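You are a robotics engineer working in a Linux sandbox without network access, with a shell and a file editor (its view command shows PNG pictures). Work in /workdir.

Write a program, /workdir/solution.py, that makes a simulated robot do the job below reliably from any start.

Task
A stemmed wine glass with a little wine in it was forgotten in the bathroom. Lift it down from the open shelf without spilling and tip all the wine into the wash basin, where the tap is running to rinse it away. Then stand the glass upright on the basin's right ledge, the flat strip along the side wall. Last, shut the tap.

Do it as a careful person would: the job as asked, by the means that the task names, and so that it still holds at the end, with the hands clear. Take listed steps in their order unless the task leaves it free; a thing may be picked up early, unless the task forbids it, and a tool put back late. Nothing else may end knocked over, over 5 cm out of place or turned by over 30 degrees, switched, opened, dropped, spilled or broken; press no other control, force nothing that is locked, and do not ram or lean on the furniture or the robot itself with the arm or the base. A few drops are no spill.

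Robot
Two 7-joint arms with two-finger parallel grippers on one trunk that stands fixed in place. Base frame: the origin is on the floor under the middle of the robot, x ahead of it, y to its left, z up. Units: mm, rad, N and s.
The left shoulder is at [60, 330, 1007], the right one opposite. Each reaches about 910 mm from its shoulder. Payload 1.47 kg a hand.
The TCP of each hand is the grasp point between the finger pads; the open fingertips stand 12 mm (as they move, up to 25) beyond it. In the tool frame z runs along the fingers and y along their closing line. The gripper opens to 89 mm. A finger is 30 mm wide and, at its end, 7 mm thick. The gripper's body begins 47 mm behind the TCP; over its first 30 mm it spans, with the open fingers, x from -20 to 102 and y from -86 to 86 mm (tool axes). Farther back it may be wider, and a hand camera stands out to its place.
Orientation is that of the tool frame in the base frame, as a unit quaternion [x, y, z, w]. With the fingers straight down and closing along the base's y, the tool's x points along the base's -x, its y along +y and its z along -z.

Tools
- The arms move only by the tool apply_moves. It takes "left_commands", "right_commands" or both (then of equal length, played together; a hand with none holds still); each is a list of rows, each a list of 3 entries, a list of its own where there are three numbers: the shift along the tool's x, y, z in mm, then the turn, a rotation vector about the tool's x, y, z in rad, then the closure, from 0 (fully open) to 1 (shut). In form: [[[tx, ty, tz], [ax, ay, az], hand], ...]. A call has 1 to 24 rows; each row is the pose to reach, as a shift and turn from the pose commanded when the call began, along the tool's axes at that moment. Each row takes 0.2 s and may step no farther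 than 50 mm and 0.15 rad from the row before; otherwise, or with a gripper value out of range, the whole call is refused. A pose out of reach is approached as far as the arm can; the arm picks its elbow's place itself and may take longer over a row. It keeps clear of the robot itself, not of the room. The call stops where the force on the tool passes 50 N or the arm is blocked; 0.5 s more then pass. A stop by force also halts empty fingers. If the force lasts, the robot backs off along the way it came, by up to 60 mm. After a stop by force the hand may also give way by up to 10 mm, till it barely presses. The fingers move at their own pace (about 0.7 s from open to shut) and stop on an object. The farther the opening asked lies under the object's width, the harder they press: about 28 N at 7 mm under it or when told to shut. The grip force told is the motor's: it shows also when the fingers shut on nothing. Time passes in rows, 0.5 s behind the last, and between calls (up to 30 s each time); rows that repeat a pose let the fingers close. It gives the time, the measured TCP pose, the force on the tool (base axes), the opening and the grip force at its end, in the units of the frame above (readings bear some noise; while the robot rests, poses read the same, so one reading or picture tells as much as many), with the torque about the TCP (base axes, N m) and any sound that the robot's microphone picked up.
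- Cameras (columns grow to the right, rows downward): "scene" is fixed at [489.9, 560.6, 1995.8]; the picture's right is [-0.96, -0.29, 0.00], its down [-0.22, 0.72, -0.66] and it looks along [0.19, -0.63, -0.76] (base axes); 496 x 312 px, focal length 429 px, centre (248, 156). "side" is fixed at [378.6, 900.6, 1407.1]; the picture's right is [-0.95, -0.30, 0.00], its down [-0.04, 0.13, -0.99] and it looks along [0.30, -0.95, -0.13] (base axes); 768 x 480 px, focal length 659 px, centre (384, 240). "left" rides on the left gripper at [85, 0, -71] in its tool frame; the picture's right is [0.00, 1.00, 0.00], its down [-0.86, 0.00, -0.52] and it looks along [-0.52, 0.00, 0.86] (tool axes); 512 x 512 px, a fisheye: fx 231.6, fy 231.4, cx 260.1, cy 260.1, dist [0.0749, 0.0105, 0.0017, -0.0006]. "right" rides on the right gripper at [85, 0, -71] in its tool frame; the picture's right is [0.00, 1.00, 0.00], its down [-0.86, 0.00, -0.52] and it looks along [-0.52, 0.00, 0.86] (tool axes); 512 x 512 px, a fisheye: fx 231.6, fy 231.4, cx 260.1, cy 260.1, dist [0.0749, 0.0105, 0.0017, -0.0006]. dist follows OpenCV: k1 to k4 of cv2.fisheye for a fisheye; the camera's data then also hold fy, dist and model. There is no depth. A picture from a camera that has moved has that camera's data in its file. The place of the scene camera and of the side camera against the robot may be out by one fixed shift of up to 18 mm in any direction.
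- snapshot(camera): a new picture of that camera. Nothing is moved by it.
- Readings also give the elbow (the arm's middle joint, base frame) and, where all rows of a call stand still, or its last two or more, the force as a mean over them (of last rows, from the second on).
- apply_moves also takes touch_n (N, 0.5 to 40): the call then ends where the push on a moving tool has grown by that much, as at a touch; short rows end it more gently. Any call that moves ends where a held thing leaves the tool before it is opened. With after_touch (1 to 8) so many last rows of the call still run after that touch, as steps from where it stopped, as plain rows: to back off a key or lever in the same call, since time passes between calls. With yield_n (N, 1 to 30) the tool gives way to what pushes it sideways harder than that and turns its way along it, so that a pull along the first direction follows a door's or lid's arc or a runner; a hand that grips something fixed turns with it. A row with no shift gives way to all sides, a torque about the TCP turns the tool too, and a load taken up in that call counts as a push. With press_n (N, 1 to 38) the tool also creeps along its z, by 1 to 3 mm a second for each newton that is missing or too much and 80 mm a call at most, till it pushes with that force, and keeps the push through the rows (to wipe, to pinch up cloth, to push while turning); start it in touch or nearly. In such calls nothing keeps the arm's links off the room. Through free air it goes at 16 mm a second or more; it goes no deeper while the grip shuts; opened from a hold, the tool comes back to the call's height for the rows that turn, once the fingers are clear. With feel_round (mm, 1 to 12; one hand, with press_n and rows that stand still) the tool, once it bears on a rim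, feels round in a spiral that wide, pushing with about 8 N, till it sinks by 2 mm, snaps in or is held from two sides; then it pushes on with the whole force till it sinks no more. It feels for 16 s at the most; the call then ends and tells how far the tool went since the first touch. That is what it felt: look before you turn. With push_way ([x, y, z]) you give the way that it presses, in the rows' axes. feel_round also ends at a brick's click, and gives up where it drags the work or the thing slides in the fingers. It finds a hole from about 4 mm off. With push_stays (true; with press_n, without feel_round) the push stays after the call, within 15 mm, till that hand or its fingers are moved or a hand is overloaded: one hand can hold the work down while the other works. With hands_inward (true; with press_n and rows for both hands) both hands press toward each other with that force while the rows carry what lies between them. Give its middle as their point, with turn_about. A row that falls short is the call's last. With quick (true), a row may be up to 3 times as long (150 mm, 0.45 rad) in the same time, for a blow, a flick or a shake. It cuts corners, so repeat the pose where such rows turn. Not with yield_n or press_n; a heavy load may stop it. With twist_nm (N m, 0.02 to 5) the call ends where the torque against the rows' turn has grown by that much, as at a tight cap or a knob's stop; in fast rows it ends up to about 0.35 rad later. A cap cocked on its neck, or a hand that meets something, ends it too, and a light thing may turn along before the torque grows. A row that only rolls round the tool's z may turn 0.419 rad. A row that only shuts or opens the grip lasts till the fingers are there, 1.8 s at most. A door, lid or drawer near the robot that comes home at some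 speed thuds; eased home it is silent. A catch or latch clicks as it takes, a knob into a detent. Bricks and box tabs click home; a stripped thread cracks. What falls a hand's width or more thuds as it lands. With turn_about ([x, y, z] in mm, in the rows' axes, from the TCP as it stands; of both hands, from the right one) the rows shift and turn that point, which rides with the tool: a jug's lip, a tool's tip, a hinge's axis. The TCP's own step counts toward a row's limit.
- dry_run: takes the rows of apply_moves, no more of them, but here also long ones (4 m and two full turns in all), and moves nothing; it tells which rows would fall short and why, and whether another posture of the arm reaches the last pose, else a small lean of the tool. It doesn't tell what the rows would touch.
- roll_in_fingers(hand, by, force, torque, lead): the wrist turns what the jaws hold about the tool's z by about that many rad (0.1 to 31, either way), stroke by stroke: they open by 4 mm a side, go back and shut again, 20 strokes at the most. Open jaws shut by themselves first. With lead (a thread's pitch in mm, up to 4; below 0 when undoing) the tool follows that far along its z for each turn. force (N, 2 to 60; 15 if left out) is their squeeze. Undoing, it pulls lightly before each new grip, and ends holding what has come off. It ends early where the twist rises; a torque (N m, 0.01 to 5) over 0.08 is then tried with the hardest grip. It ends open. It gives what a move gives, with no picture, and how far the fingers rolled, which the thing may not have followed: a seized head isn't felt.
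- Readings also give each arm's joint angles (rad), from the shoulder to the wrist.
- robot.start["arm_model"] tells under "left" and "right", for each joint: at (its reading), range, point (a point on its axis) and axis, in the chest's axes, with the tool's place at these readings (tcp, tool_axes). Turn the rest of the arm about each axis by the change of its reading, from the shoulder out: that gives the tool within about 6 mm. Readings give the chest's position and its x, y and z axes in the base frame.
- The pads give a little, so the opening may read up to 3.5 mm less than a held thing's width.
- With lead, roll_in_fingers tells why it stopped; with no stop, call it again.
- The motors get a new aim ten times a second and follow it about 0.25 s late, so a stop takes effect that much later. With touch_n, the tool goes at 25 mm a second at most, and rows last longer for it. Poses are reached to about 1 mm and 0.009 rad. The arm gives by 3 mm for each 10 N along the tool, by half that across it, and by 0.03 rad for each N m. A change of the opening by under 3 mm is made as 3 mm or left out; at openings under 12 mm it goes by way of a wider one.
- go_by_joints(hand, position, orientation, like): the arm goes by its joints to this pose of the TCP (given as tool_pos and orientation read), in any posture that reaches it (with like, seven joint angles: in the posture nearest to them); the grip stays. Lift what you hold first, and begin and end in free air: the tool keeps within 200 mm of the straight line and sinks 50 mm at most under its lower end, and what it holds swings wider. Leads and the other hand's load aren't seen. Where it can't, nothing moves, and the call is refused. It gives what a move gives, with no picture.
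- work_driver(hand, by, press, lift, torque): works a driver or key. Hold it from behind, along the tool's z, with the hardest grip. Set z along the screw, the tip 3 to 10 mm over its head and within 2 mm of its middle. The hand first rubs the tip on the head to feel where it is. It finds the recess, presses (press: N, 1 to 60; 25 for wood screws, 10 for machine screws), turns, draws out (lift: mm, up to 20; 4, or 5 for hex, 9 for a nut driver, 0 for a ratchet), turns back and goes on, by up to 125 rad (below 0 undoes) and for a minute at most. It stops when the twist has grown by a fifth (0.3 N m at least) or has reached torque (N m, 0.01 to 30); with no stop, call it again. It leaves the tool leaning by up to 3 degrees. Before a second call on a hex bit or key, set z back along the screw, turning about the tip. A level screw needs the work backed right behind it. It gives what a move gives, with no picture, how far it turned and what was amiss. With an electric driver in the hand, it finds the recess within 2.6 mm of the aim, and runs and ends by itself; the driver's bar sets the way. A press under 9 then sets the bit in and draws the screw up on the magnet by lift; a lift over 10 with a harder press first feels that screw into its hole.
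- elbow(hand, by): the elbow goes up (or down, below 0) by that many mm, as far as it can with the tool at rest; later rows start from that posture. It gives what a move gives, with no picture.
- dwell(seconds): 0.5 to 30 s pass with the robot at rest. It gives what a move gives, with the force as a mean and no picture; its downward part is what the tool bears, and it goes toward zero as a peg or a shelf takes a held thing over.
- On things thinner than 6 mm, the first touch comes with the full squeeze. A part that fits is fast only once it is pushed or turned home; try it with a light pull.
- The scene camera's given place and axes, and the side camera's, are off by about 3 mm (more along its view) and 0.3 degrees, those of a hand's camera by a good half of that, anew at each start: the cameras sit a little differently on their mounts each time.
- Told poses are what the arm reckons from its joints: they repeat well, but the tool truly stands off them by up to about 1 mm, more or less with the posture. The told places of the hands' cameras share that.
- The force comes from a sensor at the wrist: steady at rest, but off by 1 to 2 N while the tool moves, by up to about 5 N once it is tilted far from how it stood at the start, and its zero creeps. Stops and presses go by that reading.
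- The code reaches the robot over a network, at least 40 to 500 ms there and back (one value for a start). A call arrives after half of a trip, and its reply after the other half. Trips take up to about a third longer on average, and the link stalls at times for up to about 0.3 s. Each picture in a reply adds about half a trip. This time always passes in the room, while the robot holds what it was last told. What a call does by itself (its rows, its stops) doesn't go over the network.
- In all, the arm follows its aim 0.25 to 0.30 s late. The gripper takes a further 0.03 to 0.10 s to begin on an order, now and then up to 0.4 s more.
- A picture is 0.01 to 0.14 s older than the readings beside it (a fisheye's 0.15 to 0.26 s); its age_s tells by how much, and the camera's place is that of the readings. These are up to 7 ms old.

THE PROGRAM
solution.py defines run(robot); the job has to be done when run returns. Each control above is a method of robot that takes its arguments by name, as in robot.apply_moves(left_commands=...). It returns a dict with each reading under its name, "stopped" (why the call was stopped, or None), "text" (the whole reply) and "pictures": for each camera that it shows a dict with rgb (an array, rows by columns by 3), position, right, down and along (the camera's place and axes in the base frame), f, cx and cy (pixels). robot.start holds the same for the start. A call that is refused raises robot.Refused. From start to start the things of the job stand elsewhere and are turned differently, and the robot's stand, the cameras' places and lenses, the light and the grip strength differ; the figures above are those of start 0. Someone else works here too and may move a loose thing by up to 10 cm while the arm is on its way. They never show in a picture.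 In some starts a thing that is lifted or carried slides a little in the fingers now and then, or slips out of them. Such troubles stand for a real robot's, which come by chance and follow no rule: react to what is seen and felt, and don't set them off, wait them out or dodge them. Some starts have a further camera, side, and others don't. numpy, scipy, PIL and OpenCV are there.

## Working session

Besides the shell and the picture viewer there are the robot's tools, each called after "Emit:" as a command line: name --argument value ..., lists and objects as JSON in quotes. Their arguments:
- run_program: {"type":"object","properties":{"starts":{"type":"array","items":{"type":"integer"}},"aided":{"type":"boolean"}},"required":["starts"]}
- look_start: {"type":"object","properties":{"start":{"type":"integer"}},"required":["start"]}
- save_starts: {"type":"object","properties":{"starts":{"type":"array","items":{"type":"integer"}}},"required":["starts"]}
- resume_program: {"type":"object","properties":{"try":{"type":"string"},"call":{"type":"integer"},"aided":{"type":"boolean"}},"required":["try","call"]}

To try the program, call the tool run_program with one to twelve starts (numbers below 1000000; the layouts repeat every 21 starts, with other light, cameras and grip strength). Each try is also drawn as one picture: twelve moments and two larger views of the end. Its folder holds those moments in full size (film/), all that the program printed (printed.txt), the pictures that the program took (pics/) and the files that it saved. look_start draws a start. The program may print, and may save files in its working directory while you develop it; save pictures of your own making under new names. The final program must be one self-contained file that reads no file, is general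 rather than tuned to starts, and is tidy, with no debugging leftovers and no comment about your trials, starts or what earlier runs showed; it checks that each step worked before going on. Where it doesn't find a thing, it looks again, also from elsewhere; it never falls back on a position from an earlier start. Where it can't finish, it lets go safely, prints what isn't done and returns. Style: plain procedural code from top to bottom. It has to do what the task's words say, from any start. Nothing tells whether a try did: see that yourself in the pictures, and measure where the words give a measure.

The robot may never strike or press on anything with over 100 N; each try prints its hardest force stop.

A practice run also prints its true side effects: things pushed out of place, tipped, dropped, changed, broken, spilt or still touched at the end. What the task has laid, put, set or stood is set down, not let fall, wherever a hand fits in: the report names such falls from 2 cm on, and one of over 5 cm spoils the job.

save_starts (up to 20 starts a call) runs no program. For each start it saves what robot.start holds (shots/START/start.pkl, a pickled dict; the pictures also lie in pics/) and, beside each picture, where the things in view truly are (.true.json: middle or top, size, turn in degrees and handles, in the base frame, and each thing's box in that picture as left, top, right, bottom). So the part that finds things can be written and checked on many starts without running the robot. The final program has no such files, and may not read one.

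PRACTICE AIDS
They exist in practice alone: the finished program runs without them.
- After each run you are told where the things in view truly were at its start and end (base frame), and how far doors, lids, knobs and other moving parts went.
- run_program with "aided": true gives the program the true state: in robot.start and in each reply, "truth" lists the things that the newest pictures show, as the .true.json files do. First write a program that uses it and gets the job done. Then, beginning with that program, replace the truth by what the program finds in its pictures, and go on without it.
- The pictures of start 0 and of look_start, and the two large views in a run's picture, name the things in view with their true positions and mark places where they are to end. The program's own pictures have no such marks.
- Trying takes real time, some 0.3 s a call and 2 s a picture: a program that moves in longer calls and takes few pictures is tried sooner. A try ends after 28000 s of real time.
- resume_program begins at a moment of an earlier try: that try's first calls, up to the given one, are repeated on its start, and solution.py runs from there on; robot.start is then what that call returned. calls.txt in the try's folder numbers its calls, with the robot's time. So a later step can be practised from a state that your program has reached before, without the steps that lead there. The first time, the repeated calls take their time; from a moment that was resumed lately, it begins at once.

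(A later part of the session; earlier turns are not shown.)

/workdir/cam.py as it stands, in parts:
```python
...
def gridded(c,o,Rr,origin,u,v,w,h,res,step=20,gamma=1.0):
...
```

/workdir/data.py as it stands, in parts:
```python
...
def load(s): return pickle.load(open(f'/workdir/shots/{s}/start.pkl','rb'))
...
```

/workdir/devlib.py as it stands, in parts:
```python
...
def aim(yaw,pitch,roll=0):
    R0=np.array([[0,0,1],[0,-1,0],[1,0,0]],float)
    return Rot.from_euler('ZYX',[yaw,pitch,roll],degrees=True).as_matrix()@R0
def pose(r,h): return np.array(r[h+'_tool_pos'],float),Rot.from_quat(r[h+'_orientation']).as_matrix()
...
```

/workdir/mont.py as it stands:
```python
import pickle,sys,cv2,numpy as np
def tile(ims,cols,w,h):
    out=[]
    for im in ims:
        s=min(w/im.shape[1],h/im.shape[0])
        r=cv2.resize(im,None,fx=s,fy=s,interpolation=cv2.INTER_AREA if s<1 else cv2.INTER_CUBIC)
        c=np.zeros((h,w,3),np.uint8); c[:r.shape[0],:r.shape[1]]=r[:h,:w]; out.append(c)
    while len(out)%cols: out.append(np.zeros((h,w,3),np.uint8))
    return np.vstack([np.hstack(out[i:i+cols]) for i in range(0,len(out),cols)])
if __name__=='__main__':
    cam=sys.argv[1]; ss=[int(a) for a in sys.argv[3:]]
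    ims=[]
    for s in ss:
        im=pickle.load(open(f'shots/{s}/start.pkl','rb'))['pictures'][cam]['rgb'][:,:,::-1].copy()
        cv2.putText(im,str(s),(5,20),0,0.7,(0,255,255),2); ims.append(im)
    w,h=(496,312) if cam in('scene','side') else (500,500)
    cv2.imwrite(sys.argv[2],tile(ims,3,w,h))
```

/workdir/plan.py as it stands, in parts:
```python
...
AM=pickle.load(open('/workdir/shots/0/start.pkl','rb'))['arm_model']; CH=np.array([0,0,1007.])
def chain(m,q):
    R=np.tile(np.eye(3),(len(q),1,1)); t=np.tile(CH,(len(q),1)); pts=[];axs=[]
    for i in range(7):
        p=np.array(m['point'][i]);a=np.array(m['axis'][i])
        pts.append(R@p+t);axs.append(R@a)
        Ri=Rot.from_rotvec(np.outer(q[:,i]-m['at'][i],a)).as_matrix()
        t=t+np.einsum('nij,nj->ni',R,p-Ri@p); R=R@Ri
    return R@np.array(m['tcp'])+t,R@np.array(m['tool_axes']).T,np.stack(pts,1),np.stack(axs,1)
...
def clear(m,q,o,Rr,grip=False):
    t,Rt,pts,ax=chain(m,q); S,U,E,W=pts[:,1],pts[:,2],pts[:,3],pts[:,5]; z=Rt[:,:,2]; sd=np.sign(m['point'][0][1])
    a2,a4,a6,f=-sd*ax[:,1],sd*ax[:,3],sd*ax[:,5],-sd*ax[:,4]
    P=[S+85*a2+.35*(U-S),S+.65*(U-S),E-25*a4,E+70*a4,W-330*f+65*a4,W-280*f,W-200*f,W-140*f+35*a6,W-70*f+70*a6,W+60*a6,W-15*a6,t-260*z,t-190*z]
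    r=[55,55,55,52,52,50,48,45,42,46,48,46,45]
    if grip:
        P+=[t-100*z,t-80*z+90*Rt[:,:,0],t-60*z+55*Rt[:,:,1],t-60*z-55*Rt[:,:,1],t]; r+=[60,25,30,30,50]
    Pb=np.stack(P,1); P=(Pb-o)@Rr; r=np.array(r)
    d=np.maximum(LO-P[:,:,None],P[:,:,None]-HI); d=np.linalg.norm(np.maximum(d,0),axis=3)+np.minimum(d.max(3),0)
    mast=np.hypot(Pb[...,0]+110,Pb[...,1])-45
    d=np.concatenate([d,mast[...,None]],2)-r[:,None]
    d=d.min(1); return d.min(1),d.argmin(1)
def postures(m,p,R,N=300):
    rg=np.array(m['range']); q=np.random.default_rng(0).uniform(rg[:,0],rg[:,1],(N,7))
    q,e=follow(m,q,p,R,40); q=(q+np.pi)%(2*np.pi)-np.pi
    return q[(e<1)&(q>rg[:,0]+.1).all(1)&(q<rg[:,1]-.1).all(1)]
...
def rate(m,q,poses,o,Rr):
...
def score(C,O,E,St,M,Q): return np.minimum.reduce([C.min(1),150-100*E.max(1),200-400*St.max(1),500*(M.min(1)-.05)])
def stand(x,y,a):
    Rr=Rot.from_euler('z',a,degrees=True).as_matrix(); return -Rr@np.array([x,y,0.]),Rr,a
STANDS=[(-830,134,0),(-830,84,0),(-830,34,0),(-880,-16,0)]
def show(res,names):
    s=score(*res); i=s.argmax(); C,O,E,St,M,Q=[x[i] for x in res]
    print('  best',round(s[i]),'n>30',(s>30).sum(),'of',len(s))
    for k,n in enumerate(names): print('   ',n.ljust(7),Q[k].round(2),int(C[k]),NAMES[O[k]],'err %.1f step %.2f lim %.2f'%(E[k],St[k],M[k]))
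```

```bash
cd /workdir; sed -i 's/Pb\[...,1\])-45/Pb[...,1])-32/' plan.py; cat > st2.py <<'E'
from plan import *
import matplotlib
E
python3 -c "import matplotlib" 2>&1; cat > st2.py <<'E'
from plan import *
m=AM['right']
for S in (STANDS[0],STANDS[3]):
  o,Rr,a=stand(*S); W=lambda *p:o+Rr@np.array(p,float)
  for hd in (-25,-45):
        R=aim(a+hd,10); p=W(-160,-304,868)-10*R[:,2]
        q=postures(m,p,R,1500); q=q[(q[:,1]>0)&(q[:,3]>0.4)]
        c,ob=clear(m,q,o,Rr); pts=chain(m,q)[2]; seen=set(); print(S,hd)
        for i in np.argsort(q[:,6]):
            key=(round(q[i,6]*3),round(q[i,4]/1.5))
            if key in seen or c[i]<-10: continue
            seen.add(key); print('  ',q[i].round(1),'elbow',pts[i,3].round(),'wrist z',pts[i,5,2].round(),int(c[i]),NAMES[ob[i]])
E
python3 st2.py
```

```text
Traceback (most recent call last):
  File "<string>", line 1, in <module>
    import matplotlib
ModuleNotFoundError: No module named 'matplotlib'
(-830, 134, 0) -25
   [ 0.8  0.6 -0.9  2.2 -2.6  0.8 -3. ] elbow [ 226. -216. 1226.] wrist z 986.0 17 front
   [ 0.9  0.7 -1.   2.2 -2.7  0.7 -2.8] elbow [ 225. -182. 1206.] wrist z 984.0 17 front
   [ 1.1  1.  -1.2  2.2 -2.7  0.6 -2.4] elbow [ 218. -114. 1138.] wrist z 970.0 17 front
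   [ 1.2  1.3 -1.3  2.1 -2.8  0.5 -2.1] elbow [ 209.  -83. 1078.] wrist z 952.0 16 front
   [ 1.   1.4 -1.2  2.3  0.3 -0.9  1.2] elbow [ 260. -111. 1033.] wrist z 884.0 -9 front
   [ 1.1  1.6 -1.3  2.3  0.1 -0.8  1.5] elbow [244. -97. 978.] wrist z 909.0 -9 cord
   [ 1.1  1.9 -1.5  2.3 -0.1 -0.8  1.9] elbow [ 228. -101.  917.] wrist z 937.0 8 cord
   [-0.6  0.5  0.6  2.3 -2.7  1.1  2.7] elbow [ 215. -411. 1248.] wrist z 981.0 -7 cord
   [-0.3  0.4  0.3  2.3 -2.7  1.   2.8] elbow [ 220. -372. 1255.] wrist z 984.0 17 front
(-830, 134, 0) -45
   [ 1.2  1.5 -1.5  2.  -1.8 -0.1 -2.9] elbow [ 213.  -75. 1021.] wrist z 986.0 27 front
   [ 1.2  1.6 -1.5  1.9 -1.9 -0.1 -2.8] elbow [ 214.  -75. 1003.] wrist z 983.0 27 front
   [ 1.2  1.6 -1.5  1.9 -2.2 -0.2 -2.4] elbow [218. -78. 989.] wrist z 969.0 27 front
   [ 1.2  1.6 -1.5  1.8 -2.3 -0.2 -2.3] elbow [219. -79. 987.] wrist z 964.0 27 front
   [ 1.2  1.6 -1.5  1.8 -2.6 -0.2 -2. ] elbow [221. -81. 983.] wrist z 943.0 5 front
   [ 1.2  1.6 -1.4  1.8 -2.8 -0.2 -1.8] elbow [222. -82. 981.] wrist z 931.0 -9 front
   [ 1.3  1.6 -1.3  2.2  0.4 -0.2  1.3] elbow [199. -68. 987.] wrist z 892.0 -9 front
   [-1.2  1.9  1.4  2.3  2.9  1.8  1.5] elbow [ 197. -568.  891.] wrist z 906.0 3 front
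   [ 1.3  1.6 -1.3  2.3  0.2 -0.2  1.5] elbow [198. -67. 985.] wrist z 908.0 4 front
   [-1.2  1.9  1.4  2.3  2.9  1.8  1.5] elbow [ 199. -570.  900.] wrist z 908.0 5 front
   [ 1.3  1.6 -1.4  2.3 -0.2 -0.2  1.9] elbow [197. -67. 982.] wrist z 934.0 27 front
   [ 1.3  1.7 -1.5  2.2 -0.5 -0.2  2.2] elbow [198. -68. 978.] wrist z 957.0 27 front
   [ 1.3  1.7 -1.5  2.2 -0.9 -0.2  2.5] elbow [201. -70. 972.] wrist z 974.0 27 front
   [ 0.7  0.6 -0.7  2.1 -2.   0.8  2.8] elbow [ 235. -226. 1224.] wrist z 984.0 27 front
(-880, -16, 0) -25
   [ 1.2  1.1 -1.2  1.9 -2.1  0.3 -3. ] elbow [ 193.  -87. 1114.] wrist z 986.0 17 front
   [ 1.3  1.3 -1.3  1.9 -2.2  0.2 -2.8] elbow [ 188.  -70. 1076.] wrist z 982.0 17 front
   [ 1.3  1.4 -1.4  1.8 -2.3  0.1 -2.6] elbow [ 185.  -63. 1047.] wrist z 976.0 17 front
   [ 1.3  1.5 -1.4  1.8 -2.5 -0.  -2.3] elbow [ 184.  -60. 1018.] wrist z 961.0 17 front
   [ 1.3  1.6 -1.4  1.7 -2.7 -0.  -1.9] elbow [184. -59. 997.] wrist z 940.0 -1 front
   [ 1.3  1.5 -1.2  2.1  0.4 -0.4  1.2] elbow [180. -58. 997.] wrist z 889.0 -5 front
   [ 1.3  1.6 -1.3  2.2  0.1 -0.4  1.5] elbow [175. -56. 983.] wrist z 909.0 -9 cord
   [ 1.4  1.7 -1.4  2.1 -0.2 -0.4  1.9] elbow [171. -57. 966.] wrist z 935.0 6 cord
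   [ 1.4  1.8 -1.5  2.1 -0.5 -0.4  2.2] elbow [171. -60. 946.] wrist z 959.0 9 cord
   [ 1.3  1.9 -1.7  2.1 -0.8 -0.5  2.7] elbow [174. -71. 915.] wrist z 979.0 12 cord
   [ 0.1  0.5  0.1  2.  -2.3  1.   2.7] elbow [ 254. -294. 1230.] wrist z 980.0 -8 dryer
   [ 0.6  0.6 -0.4  2.  -2.2  0.9  2.8] elbow [ 237. -229. 1224.] wrist z 984.0 17 front
(-880, -16, 0) -45
   [ 1.4  1.8 -1.4  1.9  0.5  0.3  1.3] elbow [155. -55. 943.] wrist z 892.0 -9 front
   [ 1.4  1.7 -1.4  1.9  0.3  0.2  1.5] elbow [160. -52. 972.] wrist z 908.0 5 front
   [ 1.4  1.5 -1.3  1.9 -0.2  0.2  1.9] elbow [ 169.  -53. 1015.] wrist z 934.0 27 front
   [ 1.3  1.3 -1.2  1.9 -0.8  0.3  2.3] elbow [ 186.  -69. 1076.] wrist z 960.0 27 front
   [ 1.1  1.  -0.9  1.8 -1.3  0.6  2.5] elbow [ 215. -119. 1150.] wrist z 973.0 27 front
```

```bash
cd /workdir; python3 - <<'E'
s=open('plan.py').read()
s=s.replace(",W-15*a6,t-260*z,t-190*z]",",W-15*a6]").replace("46,48,46,45]","46,48]").replace("P+=[t-100*z,","P+=[t-260*z,t-190*z,t-100*z,").replace("r+=[60,","r+=[46,45,60,")
open('plan.py','w').write(s)
E
cat > st3.py <<'E'
from plan import *
import itertools,sys
from multiprocessing import Pool
m=AM['right']
def path(st,H,hr,hd,lx,via):
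    o,Rr,a=st; W=lambda *p:o+Rr@np.array(p,float)
    RR=aim(hr,10); Hr=np.array(H)-[0,0,38]; S=aim(a+hd,10); L=W(lx,-301,868)
    P=[('pre',Hr-110*RR[:,2],RR),('at',Hr-10*RR[:,2],RR),('via',W(*via[:3]),aim(a+via[3],10)),('above',L-10*S[:,2]+[0,0,50],S),('down',L-10*S[:,2],S),('back',L-70*S[:,2],S),('up',L-90*S[:,2]+[0,60,100],S)]
    return [p[0] for p in P],[p[1:] for p in P]
def job(x):
    out=[]
    for S in (STANDS[0],STANDS[3]):
        st=stand(*S); names,poses=path(st,*x); q=postures(m,*poses[0]); out.append(round(score(*rate(m,q,poses,*st[:2])).max()) if len(q) else -99)
    return x,out
if __name__=='__main__':
    g=np.random.default_rng(1); ri=lambda a,b,s=10:int(g.integers(a//s,b//s+1)*s)
    X=[((ri(480,660),ri(-60,200),ri(1000,1250)),ri(20,80,5),ri(-45,-20,5),ri(-190,-120),(ri(-250,-170),ri(-220,-100),ri(950,1060),ri(-30,40))) for i in range(400)]
    R=Pool(2).map(job,X); R.sort(key=lambda r:-min(r[1]))
    for r in R[:20]: print(r)
    for S in (STANDS[0],STANDS[3]):
        st=stand(*S); names,poses=path(st,*R[0][0]); q=postures(m,*poses[0]); show(rate(m,q,poses,*st[:2]),names)
E
export OMP_NUM_THREADS=1; time python3 st3.py
```

```text
(((640, 50, 1230), 20, -45, -180, (-230, -130, 980, -30)), [89, 80])
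(((490, 100, 1110), 20, -45, -160, (-190, -140, 970, -20)), [90, 78])
(((560, 180, 1200), 25, -45, -130, (-220, -180, 1040, -20)), [91, 74])
(((650, 100, 1170), 20, -45, -120, (-220, -140, 1040, 0)), [78, 72])
(((540, 100, 1170), 35, -40, -150, (-190, -130, 990, -10)), [78, 69])
(((520, 50, 1170), 30, -45, -190, (-170, -130, 980, -30)), [88, 66])
(((590, 130, 1210), 25, -40, -190, (-250, -180, 1000, -30)), [66, 71])
(((610, 70, 1000), 20, -40, -160, (-200, -100, 1040, -10)), [73, 62])
(((630, 190, 1120), 60, -40, -150, (-240, -220, 970, -30)), [57, 61])
(((520, 180, 1200), 45, -45, -160, (-180, -210, 1010, -30)), [82, 56])
(((660, 130, 1250), 20, -40, -150, (-190, -170, 960, -10)), [56, 69])
(((620, 180, 1110), 20, -25, -150, (-180, -170, 990, -30)), [54, 55])
(((610, 130, 1250), 35, -35, -180, (-250, -220, 1000, -20)), [53, 56])
(((620, -40, 1100), 20, -35, -130, (-240, -120, 1040, -10)), [60, 53])
(((620, 150, 1230), 60, -45, -130, (-250, -200, 1040, -30)), [52, 54])
(((580, 90, 1160), 20, -30, -130, (-190, -130, 960, -10)), [67, 51])
(((570, 110, 1190), 50, -40, -160, (-200, -110, 980, -30)), [62, 51])
(((580, 30, 1030), 25, -45, -180, (-220, -190, 970, -10)), [60, 48])
(((640, 150, 1130), 40, -45, -140, (-200, -180, 1050, -10)), [48, 49])
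(((590, 170, 1160), 25, -20, -180, (-170, -140, 980, -10)), [48, 49])
  best 89 n>30 28 of 177
    pre     [ 0.91 -0.22 -0.26  2.07 -1.93  0.33  1.95] 1000 front err 0.0 step 0.00 lim 9.00
    at      [ 0.88  0.13 -0.34  1.72 -2.02  0.2   2.1 ] 169 dryer err 0.0 step 0.10 lim 0.95
    via     [ 0.82  0.06 -0.41  2.39 -1.96  1.03  2.51] 152 cord err 0.0 step 0.10 lim 0.55
    above   [ 0.61  0.37 -0.55  2.22 -2.02  0.91  2.7 ] 94 cord err 0.0 step 0.06 lim 0.36
    down    [ 0.59  0.51 -0.52  2.19 -2.03  0.93  2.83] 91 front err 0.0 step 0.07 lim 0.23
    back    [ 0.7   0.38 -0.49  2.34 -1.94  1.04  2.78] 94 front err 0.0 step 0.05 lim 0.24
    up      [ 0.84  0.1  -0.43  2.35 -1.72  1.17  2.44] 119 front err 0.0 step 0.07 lim 0.34
  best 80 n>30 30 of 177
    pre     [-2.05  0.24  2.72  2.08 -1.93  0.37  1.92] 1000 front err 0.0 step 0.00 lim 9.00
    at      [-2.1  -0.14  2.61  1.71 -2.02  0.17  2.13] 116 cord err 0.0 step 0.10 lim 0.37
    via     [-2.04 -0.44  2.64  1.95 -1.59  1.02  2.35] 127 dryer err 0.0 step 0.14 lim 0.42
    above   [-2.25 -0.61  2.55  1.92 -1.57  0.94  2.47] 86 cord err 0.0 step 0.04 lim 0.44
    down    [-2.27 -0.73  2.57  1.89 -1.57  0.93  2.57] 79 front err 0.0 step 0.06 lim 0.48
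    back    [-2.16 -0.64  2.6   1.98 -1.51  1.03  2.55] 82 front err 0.0 step 0.04 lim 0.45
    up      [-2.05 -0.47  2.64  1.89 -1.37  1.19  2.28] 111 front err 0.0 step 0.05 lim 0.42
real	3m33.619s
user	6m29.769s
sys	0m23.658s
```

```bash
cd /workdir
python3 - <<'E'
import pickle,cv2,numpy as np
from cam import *
from devlib import pose
o,a,sh=pickle.load(open('runs/007_start7/shots.pkl','rb'))
print([(i,s[0]) for i,s in enumerate(sh)])
o,a,sh5=pickle.load(open('runs/005_start7/shots.pkl','rb'))
ims=[]
for k in (3,4,6):
    p,R=pose(sh5[k][2],'left'); ims.append(gridded(sh5[k][1],p,R,(15,110,-170),(0,0,1),(0,-1,0),220,220,0.5,20,0.7))
from mont import tile
D={}
for s in sh: D.setdefault(s[0],[]).append(s[1]['rgb'][:,:,::-1])
cv2.imwrite('v/a.png',tile(ims+[D['pre'][0],D['at'][0],D['lifted'][0],D['out'][0],D['pour5'][0],D['pour8'][0],D['pour12'][0],D['prehand'][0],D['above'][0]],4,440,440))
E
```

```text
[(0, 'look'), (1, 'pre'), (2, 'at'), (3, 'gripped'), (4, 'lifted'), (5, 'out'), (6, 'pour5'), (7, 'pour5'), (8, 'pour6'), (9, 'pour6'), (10, 'pour7'), (11, 'pour7'), (12, 'pour8'), (13, 'pour8'), (14, 'pour9'), (15, 'pour9'), (16, 'pour10'), (17, 'pour10'), (18, 'pour11'), (19, 'pour11'), (20, 'pour12'), (21, 'pour12'), (22, 'hand'), (23, 'prehand'), (24, 'at'), (25, 'both'), (26, 'alone'), (27, 'back'), (28, 'above'), (29, 'down'), (30, 'open'), (31, 'back'), (32, 'tap0'), (33, 'tap1'), (34, 'tap2'), (35, 'tap3')]
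```

View /workdir/v/a.png

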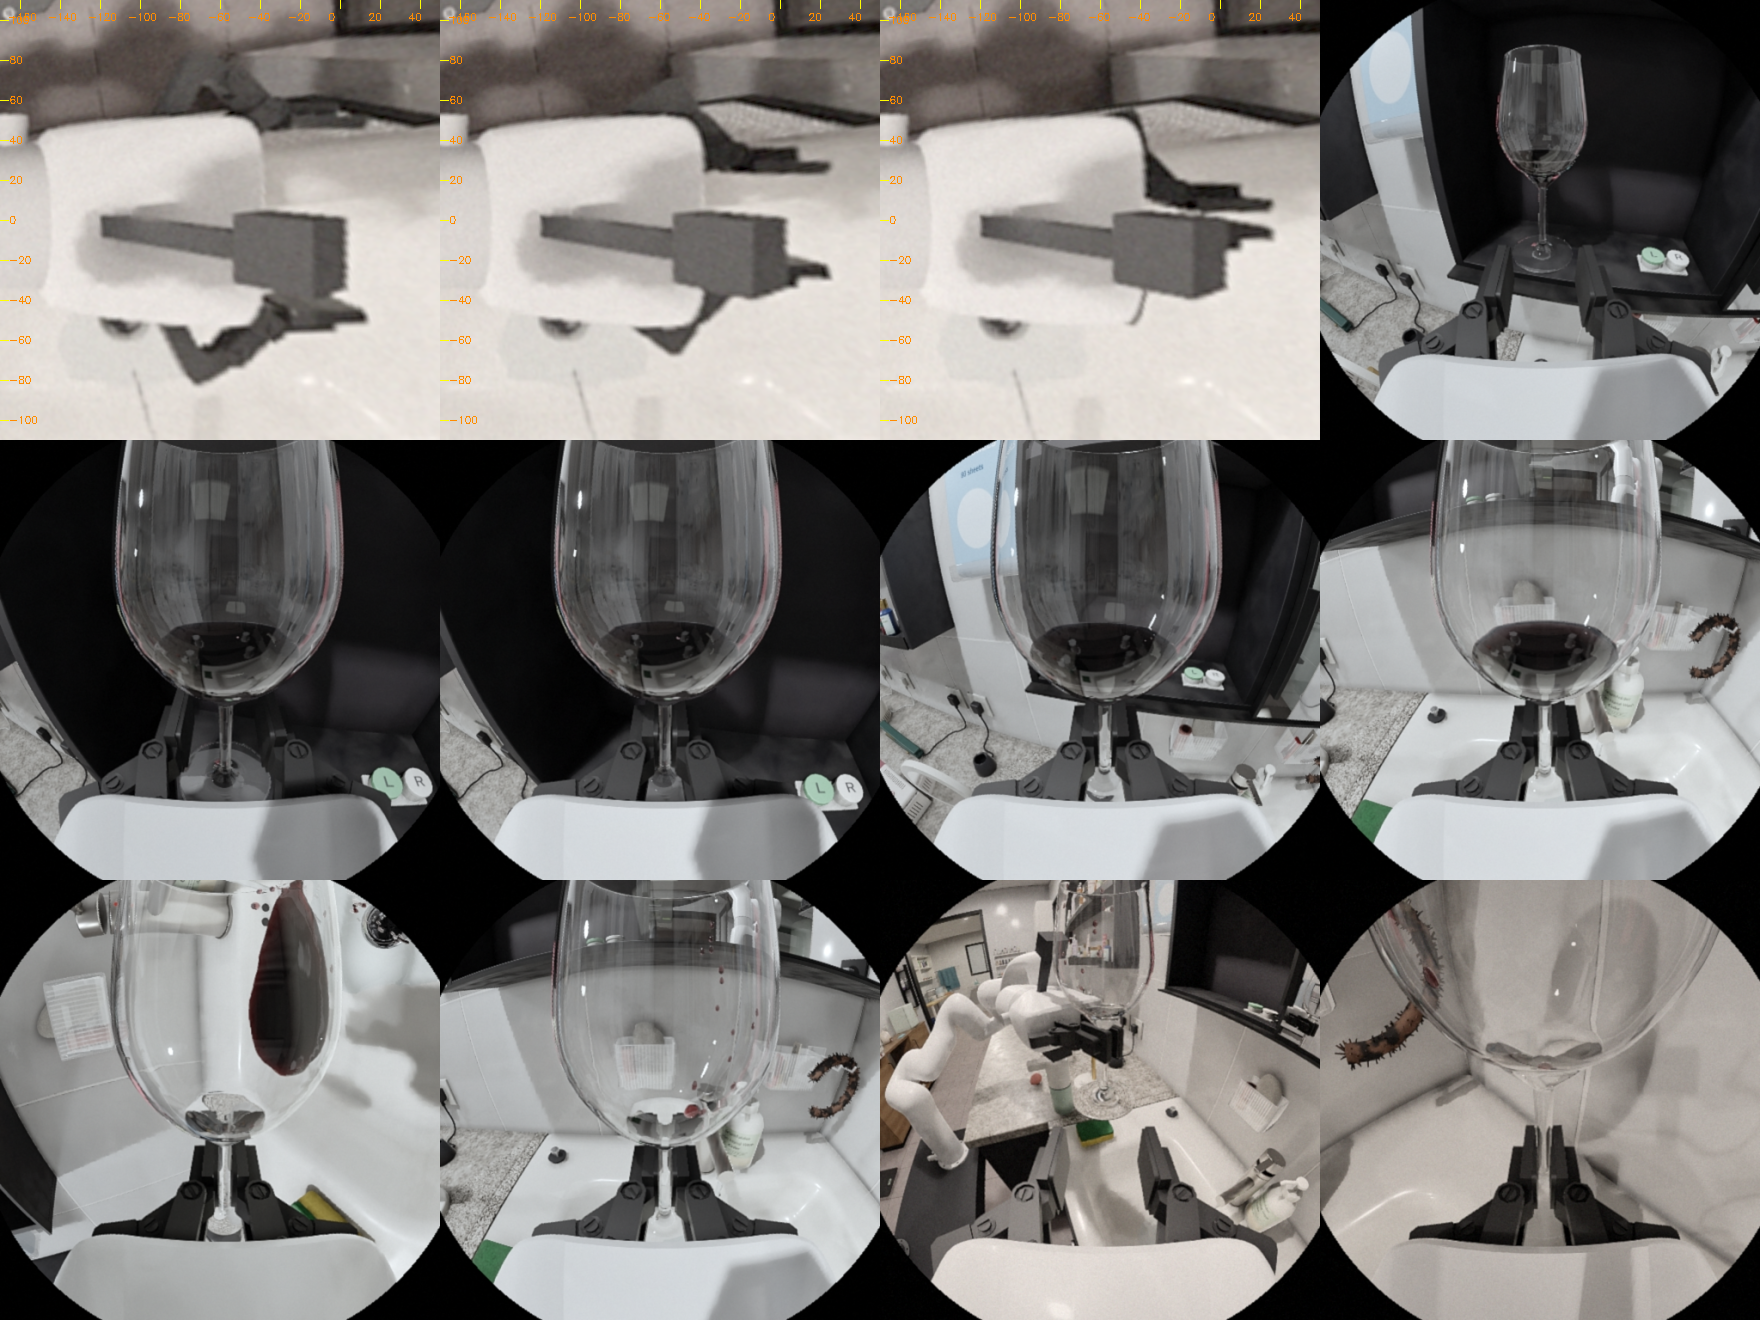

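```bash
cd /workdir
cat > st1.py <<'E'
from plan import *
from multiprocessing import Pool
def pourposes(head,pit,sgn,lip,gh=68):
    P=[]
    for ro,f,z in [(0,0,1080),(45,.6,1010),(75,1,965),(105,1,970),(140,1,1000)]:
        Rl=aim(head,pit*f,sgn*ro); u=Rl[:,0]
        side=aim(head,0,sgn*90)[:,0] if ro==0 else np.array([0,0,-1.])+u*u[2]; side/=np.linalg.norm(side)
        off=(u*(205-gh)+31*side+8*Rl[:,2]) if ro>50 else (aim(head,pit,sgn*75)[:,0]*(205-gh))*(.6 if ro==0 else .85)
        t=np.array([*lip,0])-off; t[2]=z; P.append((f'roll{ro}',t,Rl))
    return P
def path(st,g,head,pit,sgn,lip,H,hl,hand):
    o,Rr,a=st; W=lambda p:o+Rr@np.array(p,float); psi=np.interp(g[1],[300,360],[0,28]); gh=68
    R=aim(psi,0); d=R[:,2]; G=np.array([g[0],g[1],1211+gh])-8*d
    pp=pourposes(head,pit,sgn,lip)
    P=[('off',G-230*d,R),('grasp',G,R),('out',G-190*d+[0,0,10],R)]+pp+pp[-2::-1]
    P=[(n,W(p),Rr@R) for n,p,R in P]
    if hand=='left': RL=aim(hl,0); P+=[('hand',np.array(H)-8*RL[:,2],RL),('back',np.array(H)-100*RL[:,2],RL)]
    else:
        S=aim(-45,0);L=np.array([-160,-301,906.]); P+=[(n,W(p),Rr@R) for n,p,R in [('via',(-200,-140,1020),aim(-15,0)),('above',L-8*S[:,2]+[0,0,50],S),('down',L-8*S[:,2],S),('back',L-70*S[:,2],S)]]
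    return [p[0] for p in P],[p[1:] for p in P]
CASES=[(STANDS[0],(26,358)),(STANDS[0],(10,300)),(STANDS[1],(0,359)),(STANDS[2],(23,267)),(STANDS[3],(19,263)),(STANDS[3],(8,315))]
def job(x,hand='left',cases=CASES):
    out=[];m=AM[hand]
    for S,g in cases:
        st=stand(*S); names,poses=path(st,g,*x,hand); q=postures(m,*poses[0],200); out.append(round(score(*rate(m,q,poses,*st[:2])).max()) if len(q) else -99)
        if out[-1]<20: break
    return x,out
if __name__=='__main__':
    g=np.random.default_rng(1); ri=lambda a,b,s=10:int(g.integers(a//s,b//s+1)*s)
    X=[]
    for i in range(500):
        sg=int(g.choice([-1,1])); X.append((ri(-40,20),ri(20,50),sg,(ri(-230,-190),ri(-100,60) if sg>0 else ri(40,150)),(ri(440,600),ri(20,180),ri(1150,1300)),ri(-115,-95,5)))
    R=Pool(2).map(job,X); R.sort(key=lambda r:-min(r[1]))
    for r in R[:25]: print(r)
    for S,gl in (CASES[0],CASES[4]):
        st=stand(*S); names,poses=path(st,gl,*R[0][0],'left'); q=postures(AM['left'],*poses[0]); show(rate(AM['left'],q,poses,*st[:2]),names)
E
export OMP_NUM_THREADS=1; time python3 st1.py
```

```text
((20, 20, 1, (-220, 10), (440, 110, 1280), -100), [64, 49, 65, 78, 43, 62])
((10, 40, 1, (-200, -80), (510, 50, 1280), -95), [37, 37, 51, 39, 43, 62])
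((0, 40, 1, (-200, 40), (470, 170, 1270), -95), [38, 35, 38, 42, 68, 69])
((10, 50, 1, (-200, -20), (470, 150, 1250), -95), [27, 27, 32, 39, 38, 45])
((-20, 40, 1, (-210, 30), (510, 20, 1230), -95), [25, 28, 38, 26, 62, 22])
((-20, 30, 1, (-190, -100), (490, 80, 1270), -95), [20, 52, 29, 42, 39, 38])
((0, 50, 1, (-200, -90), (490, 40, 1300), -100), [19])
((20, 20, 1, (-220, -70), (460, 120, 1260), -105), [23, 20, 21, 18])
((-10, 50, 1, (-210, 50), (440, 130, 1270), -105), [18])
((-20, 40, 1, (-210, 30), (450, 100, 1280), -100), [17])
((-20, 50, -1, (-200, 70), (530, 180, 1290), -95), [16])
((-20, 50, 1, (-190, 0), (530, 140, 1290), -95), [15])
((-30, 40, -1, (-190, 150), (480, 20, 1300), -95), [13])
((20, 30, 1, (-200, -30), (510, 40, 1240), -100), [31, 23, 31, 13])
((10, 20, -1, (-200, 100), (490, 90, 1300), -95), [12])
((-10, 40, 1, (-210, -90), (470, 30, 1210), -105), [12])
((-40, 20, -1, (-190, 130), (480, 30, 1240), -100), [11])
((0, 40, -1, (-200, 50), (460, 60, 1300), -105), [10])
((20, 40, -1, (-190, 150), (460, 20, 1270), -95), [10])
((-20, 20, 1, (-220, -10), (490, 20, 1220), -95), [22, 10])
((-20, 20, -1, (-210, 130), (490, 130, 1260), -95), [10])
((20, 40, -1, (-190, 150), (460, 130, 1250), -95), [10])
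((10, 20, 1, (-200, -30), (500, 150, 1210), -95), [9])
((20, 50, -1, (-200, 150), (450, 110, 1300), -105), [9])
((10, 50, 1, (-230, -20), (440, 70, 1230), -105), [23, 8])
  best 64 n>30 9 of 183
    off     [-1.44 -0.13  2.03  1.73 -1.58  1.05  1.82] 1000 front err 0.0 step 0.00 lim 9.00
    grasp   [-2.43 -0.73  2.27  1.02 -0.99  0.47  1.53] 125 cab err 0.0 step 0.14 lim 0.63
    out     [-1.56 -0.26  1.97  1.63 -1.47  0.86  1.78] 149 cab err 0.0 step 0.13 lim 0.75
    roll0   [-1.4  -0.58  2.19  1.79 -1.38  1.03  2.18] 117 mast err 0.0 step 0.05 lim 0.87
    roll45  [-1.44 -0.48  2.25  1.94 -1.33  0.94  1.42] 120 mast err 0.0 step 0.09 lim 0.80
    roll75  [-1.47 -0.4   2.3   2.05 -1.31  0.88  0.91] 141 mast err 0.0 step 0.09 lim 0.76
    roll105 [-1.56 -0.45  2.33  1.97 -1.29  0.84  0.34] 154 mast err 0.0 step 0.09 lim 0.72
    roll140 [-1.7  -0.57  2.44  1.71 -1.15  0.86 -0.44] 156 mast err 0.0 step 0.11 lim 0.61
    roll105 [-1.56 -0.45  2.33  1.97 -1.29  0.84  0.34] 155 mast err 0.0 step 0.11 lim 0.63
    roll75  [-1.46 -0.4   2.29  2.05 -1.3   0.88  0.91] 153 mast err 0.0 step 0.09 lim 0.73
    roll45  [-1.43 -0.48  2.25  1.94 -1.32  0.94  1.42] 137 mast err 0.0 step 0.09 lim 0.77
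    roll0   [-1.39 -0.59  2.18  1.79 -1.37  1.02  2.18] 116 mast err 0.0 step 0.09 lim 0.82
    hand    [-0.84  1.07  1.84  1.34 -2.85 -1.12  1.95] 64 mirror err 0.0 step 0.27 lim 0.20
    back    [-0.89  1.09  1.82  1.16 -2.86 -1.35  1.97] 96 mirror err 0.0 step 0.06 lim 0.19
  best 52 n>30 4 of 196
    off     [-1.47  0.94  2.04  2.05 -2.31  0.76  1.48] 1000 front err 0.0 step 0.00 lim 9.00
    grasp   [-0.51  1.13  1.53  0.9  -2.28  0.49  1.03] 52 disp err 0.0 step 0.23 lim 0.68
    out     [-1.36  0.84  1.91  1.87 -2.3   0.66  1.51] 85 disp err 0.0 step 0.22 lim 0.71
    roll0   [-0.52  0.56  1.41  2.14 -2.22  1.6   2.13] 185 mirror err 0.0 step 0.17 lim 0.67
    roll45  [-0.63  0.48  1.4   2.23 -2.05  1.39  1.42] 210 disp err 0.0 step 0.08 lim 0.85
    roll75  [-0.73  0.42  1.42  2.31 -1.97  1.23  0.93] 221 front err 0.0 step 0.08 lim 0.85
    roll105 [-0.61  0.45  1.28  2.21 -1.98  1.21  0.37] 213 front err 0.0 step 0.09 lim 0.87
    roll140 [-0.38  0.53  1.16  1.99 -1.93  1.26 -0.37] 206 disp err 0.0 step 0.11 lim 0.98
    roll105 [-0.6   0.44  1.28  2.21 -1.98  1.2   0.37] 211 disp err 0.0 step 0.11 lim 0.95
    roll75  [-0.73  0.41  1.41  2.31 -1.96  1.22  0.93] 214 front err 0.0 step 0.09 lim 0.85
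    roll45  [-0.62  0.47  1.39  2.23 -2.05  1.38  1.42] 223 front err 0.0 step 0.09 lim 0.86
    roll0   [-0.52  0.54  1.4   2.14 -2.21  1.59  2.14] 209 disp err 0.0 step 0.08 lim 0.84
    hand    [-0.85  1.04  1.81  1.35 -2.81 -1.13  1.92] 115 disp err 0.0 step 0.22 lim 0.24
    back    [-0.9   1.07  1.78  1.17 -2.82 -1.36  1.95] 103 mirror err 0.0 step 0.06 lim 0.23
real	5m43.339s
user	10m11.097s
sys	0m45.663s
```

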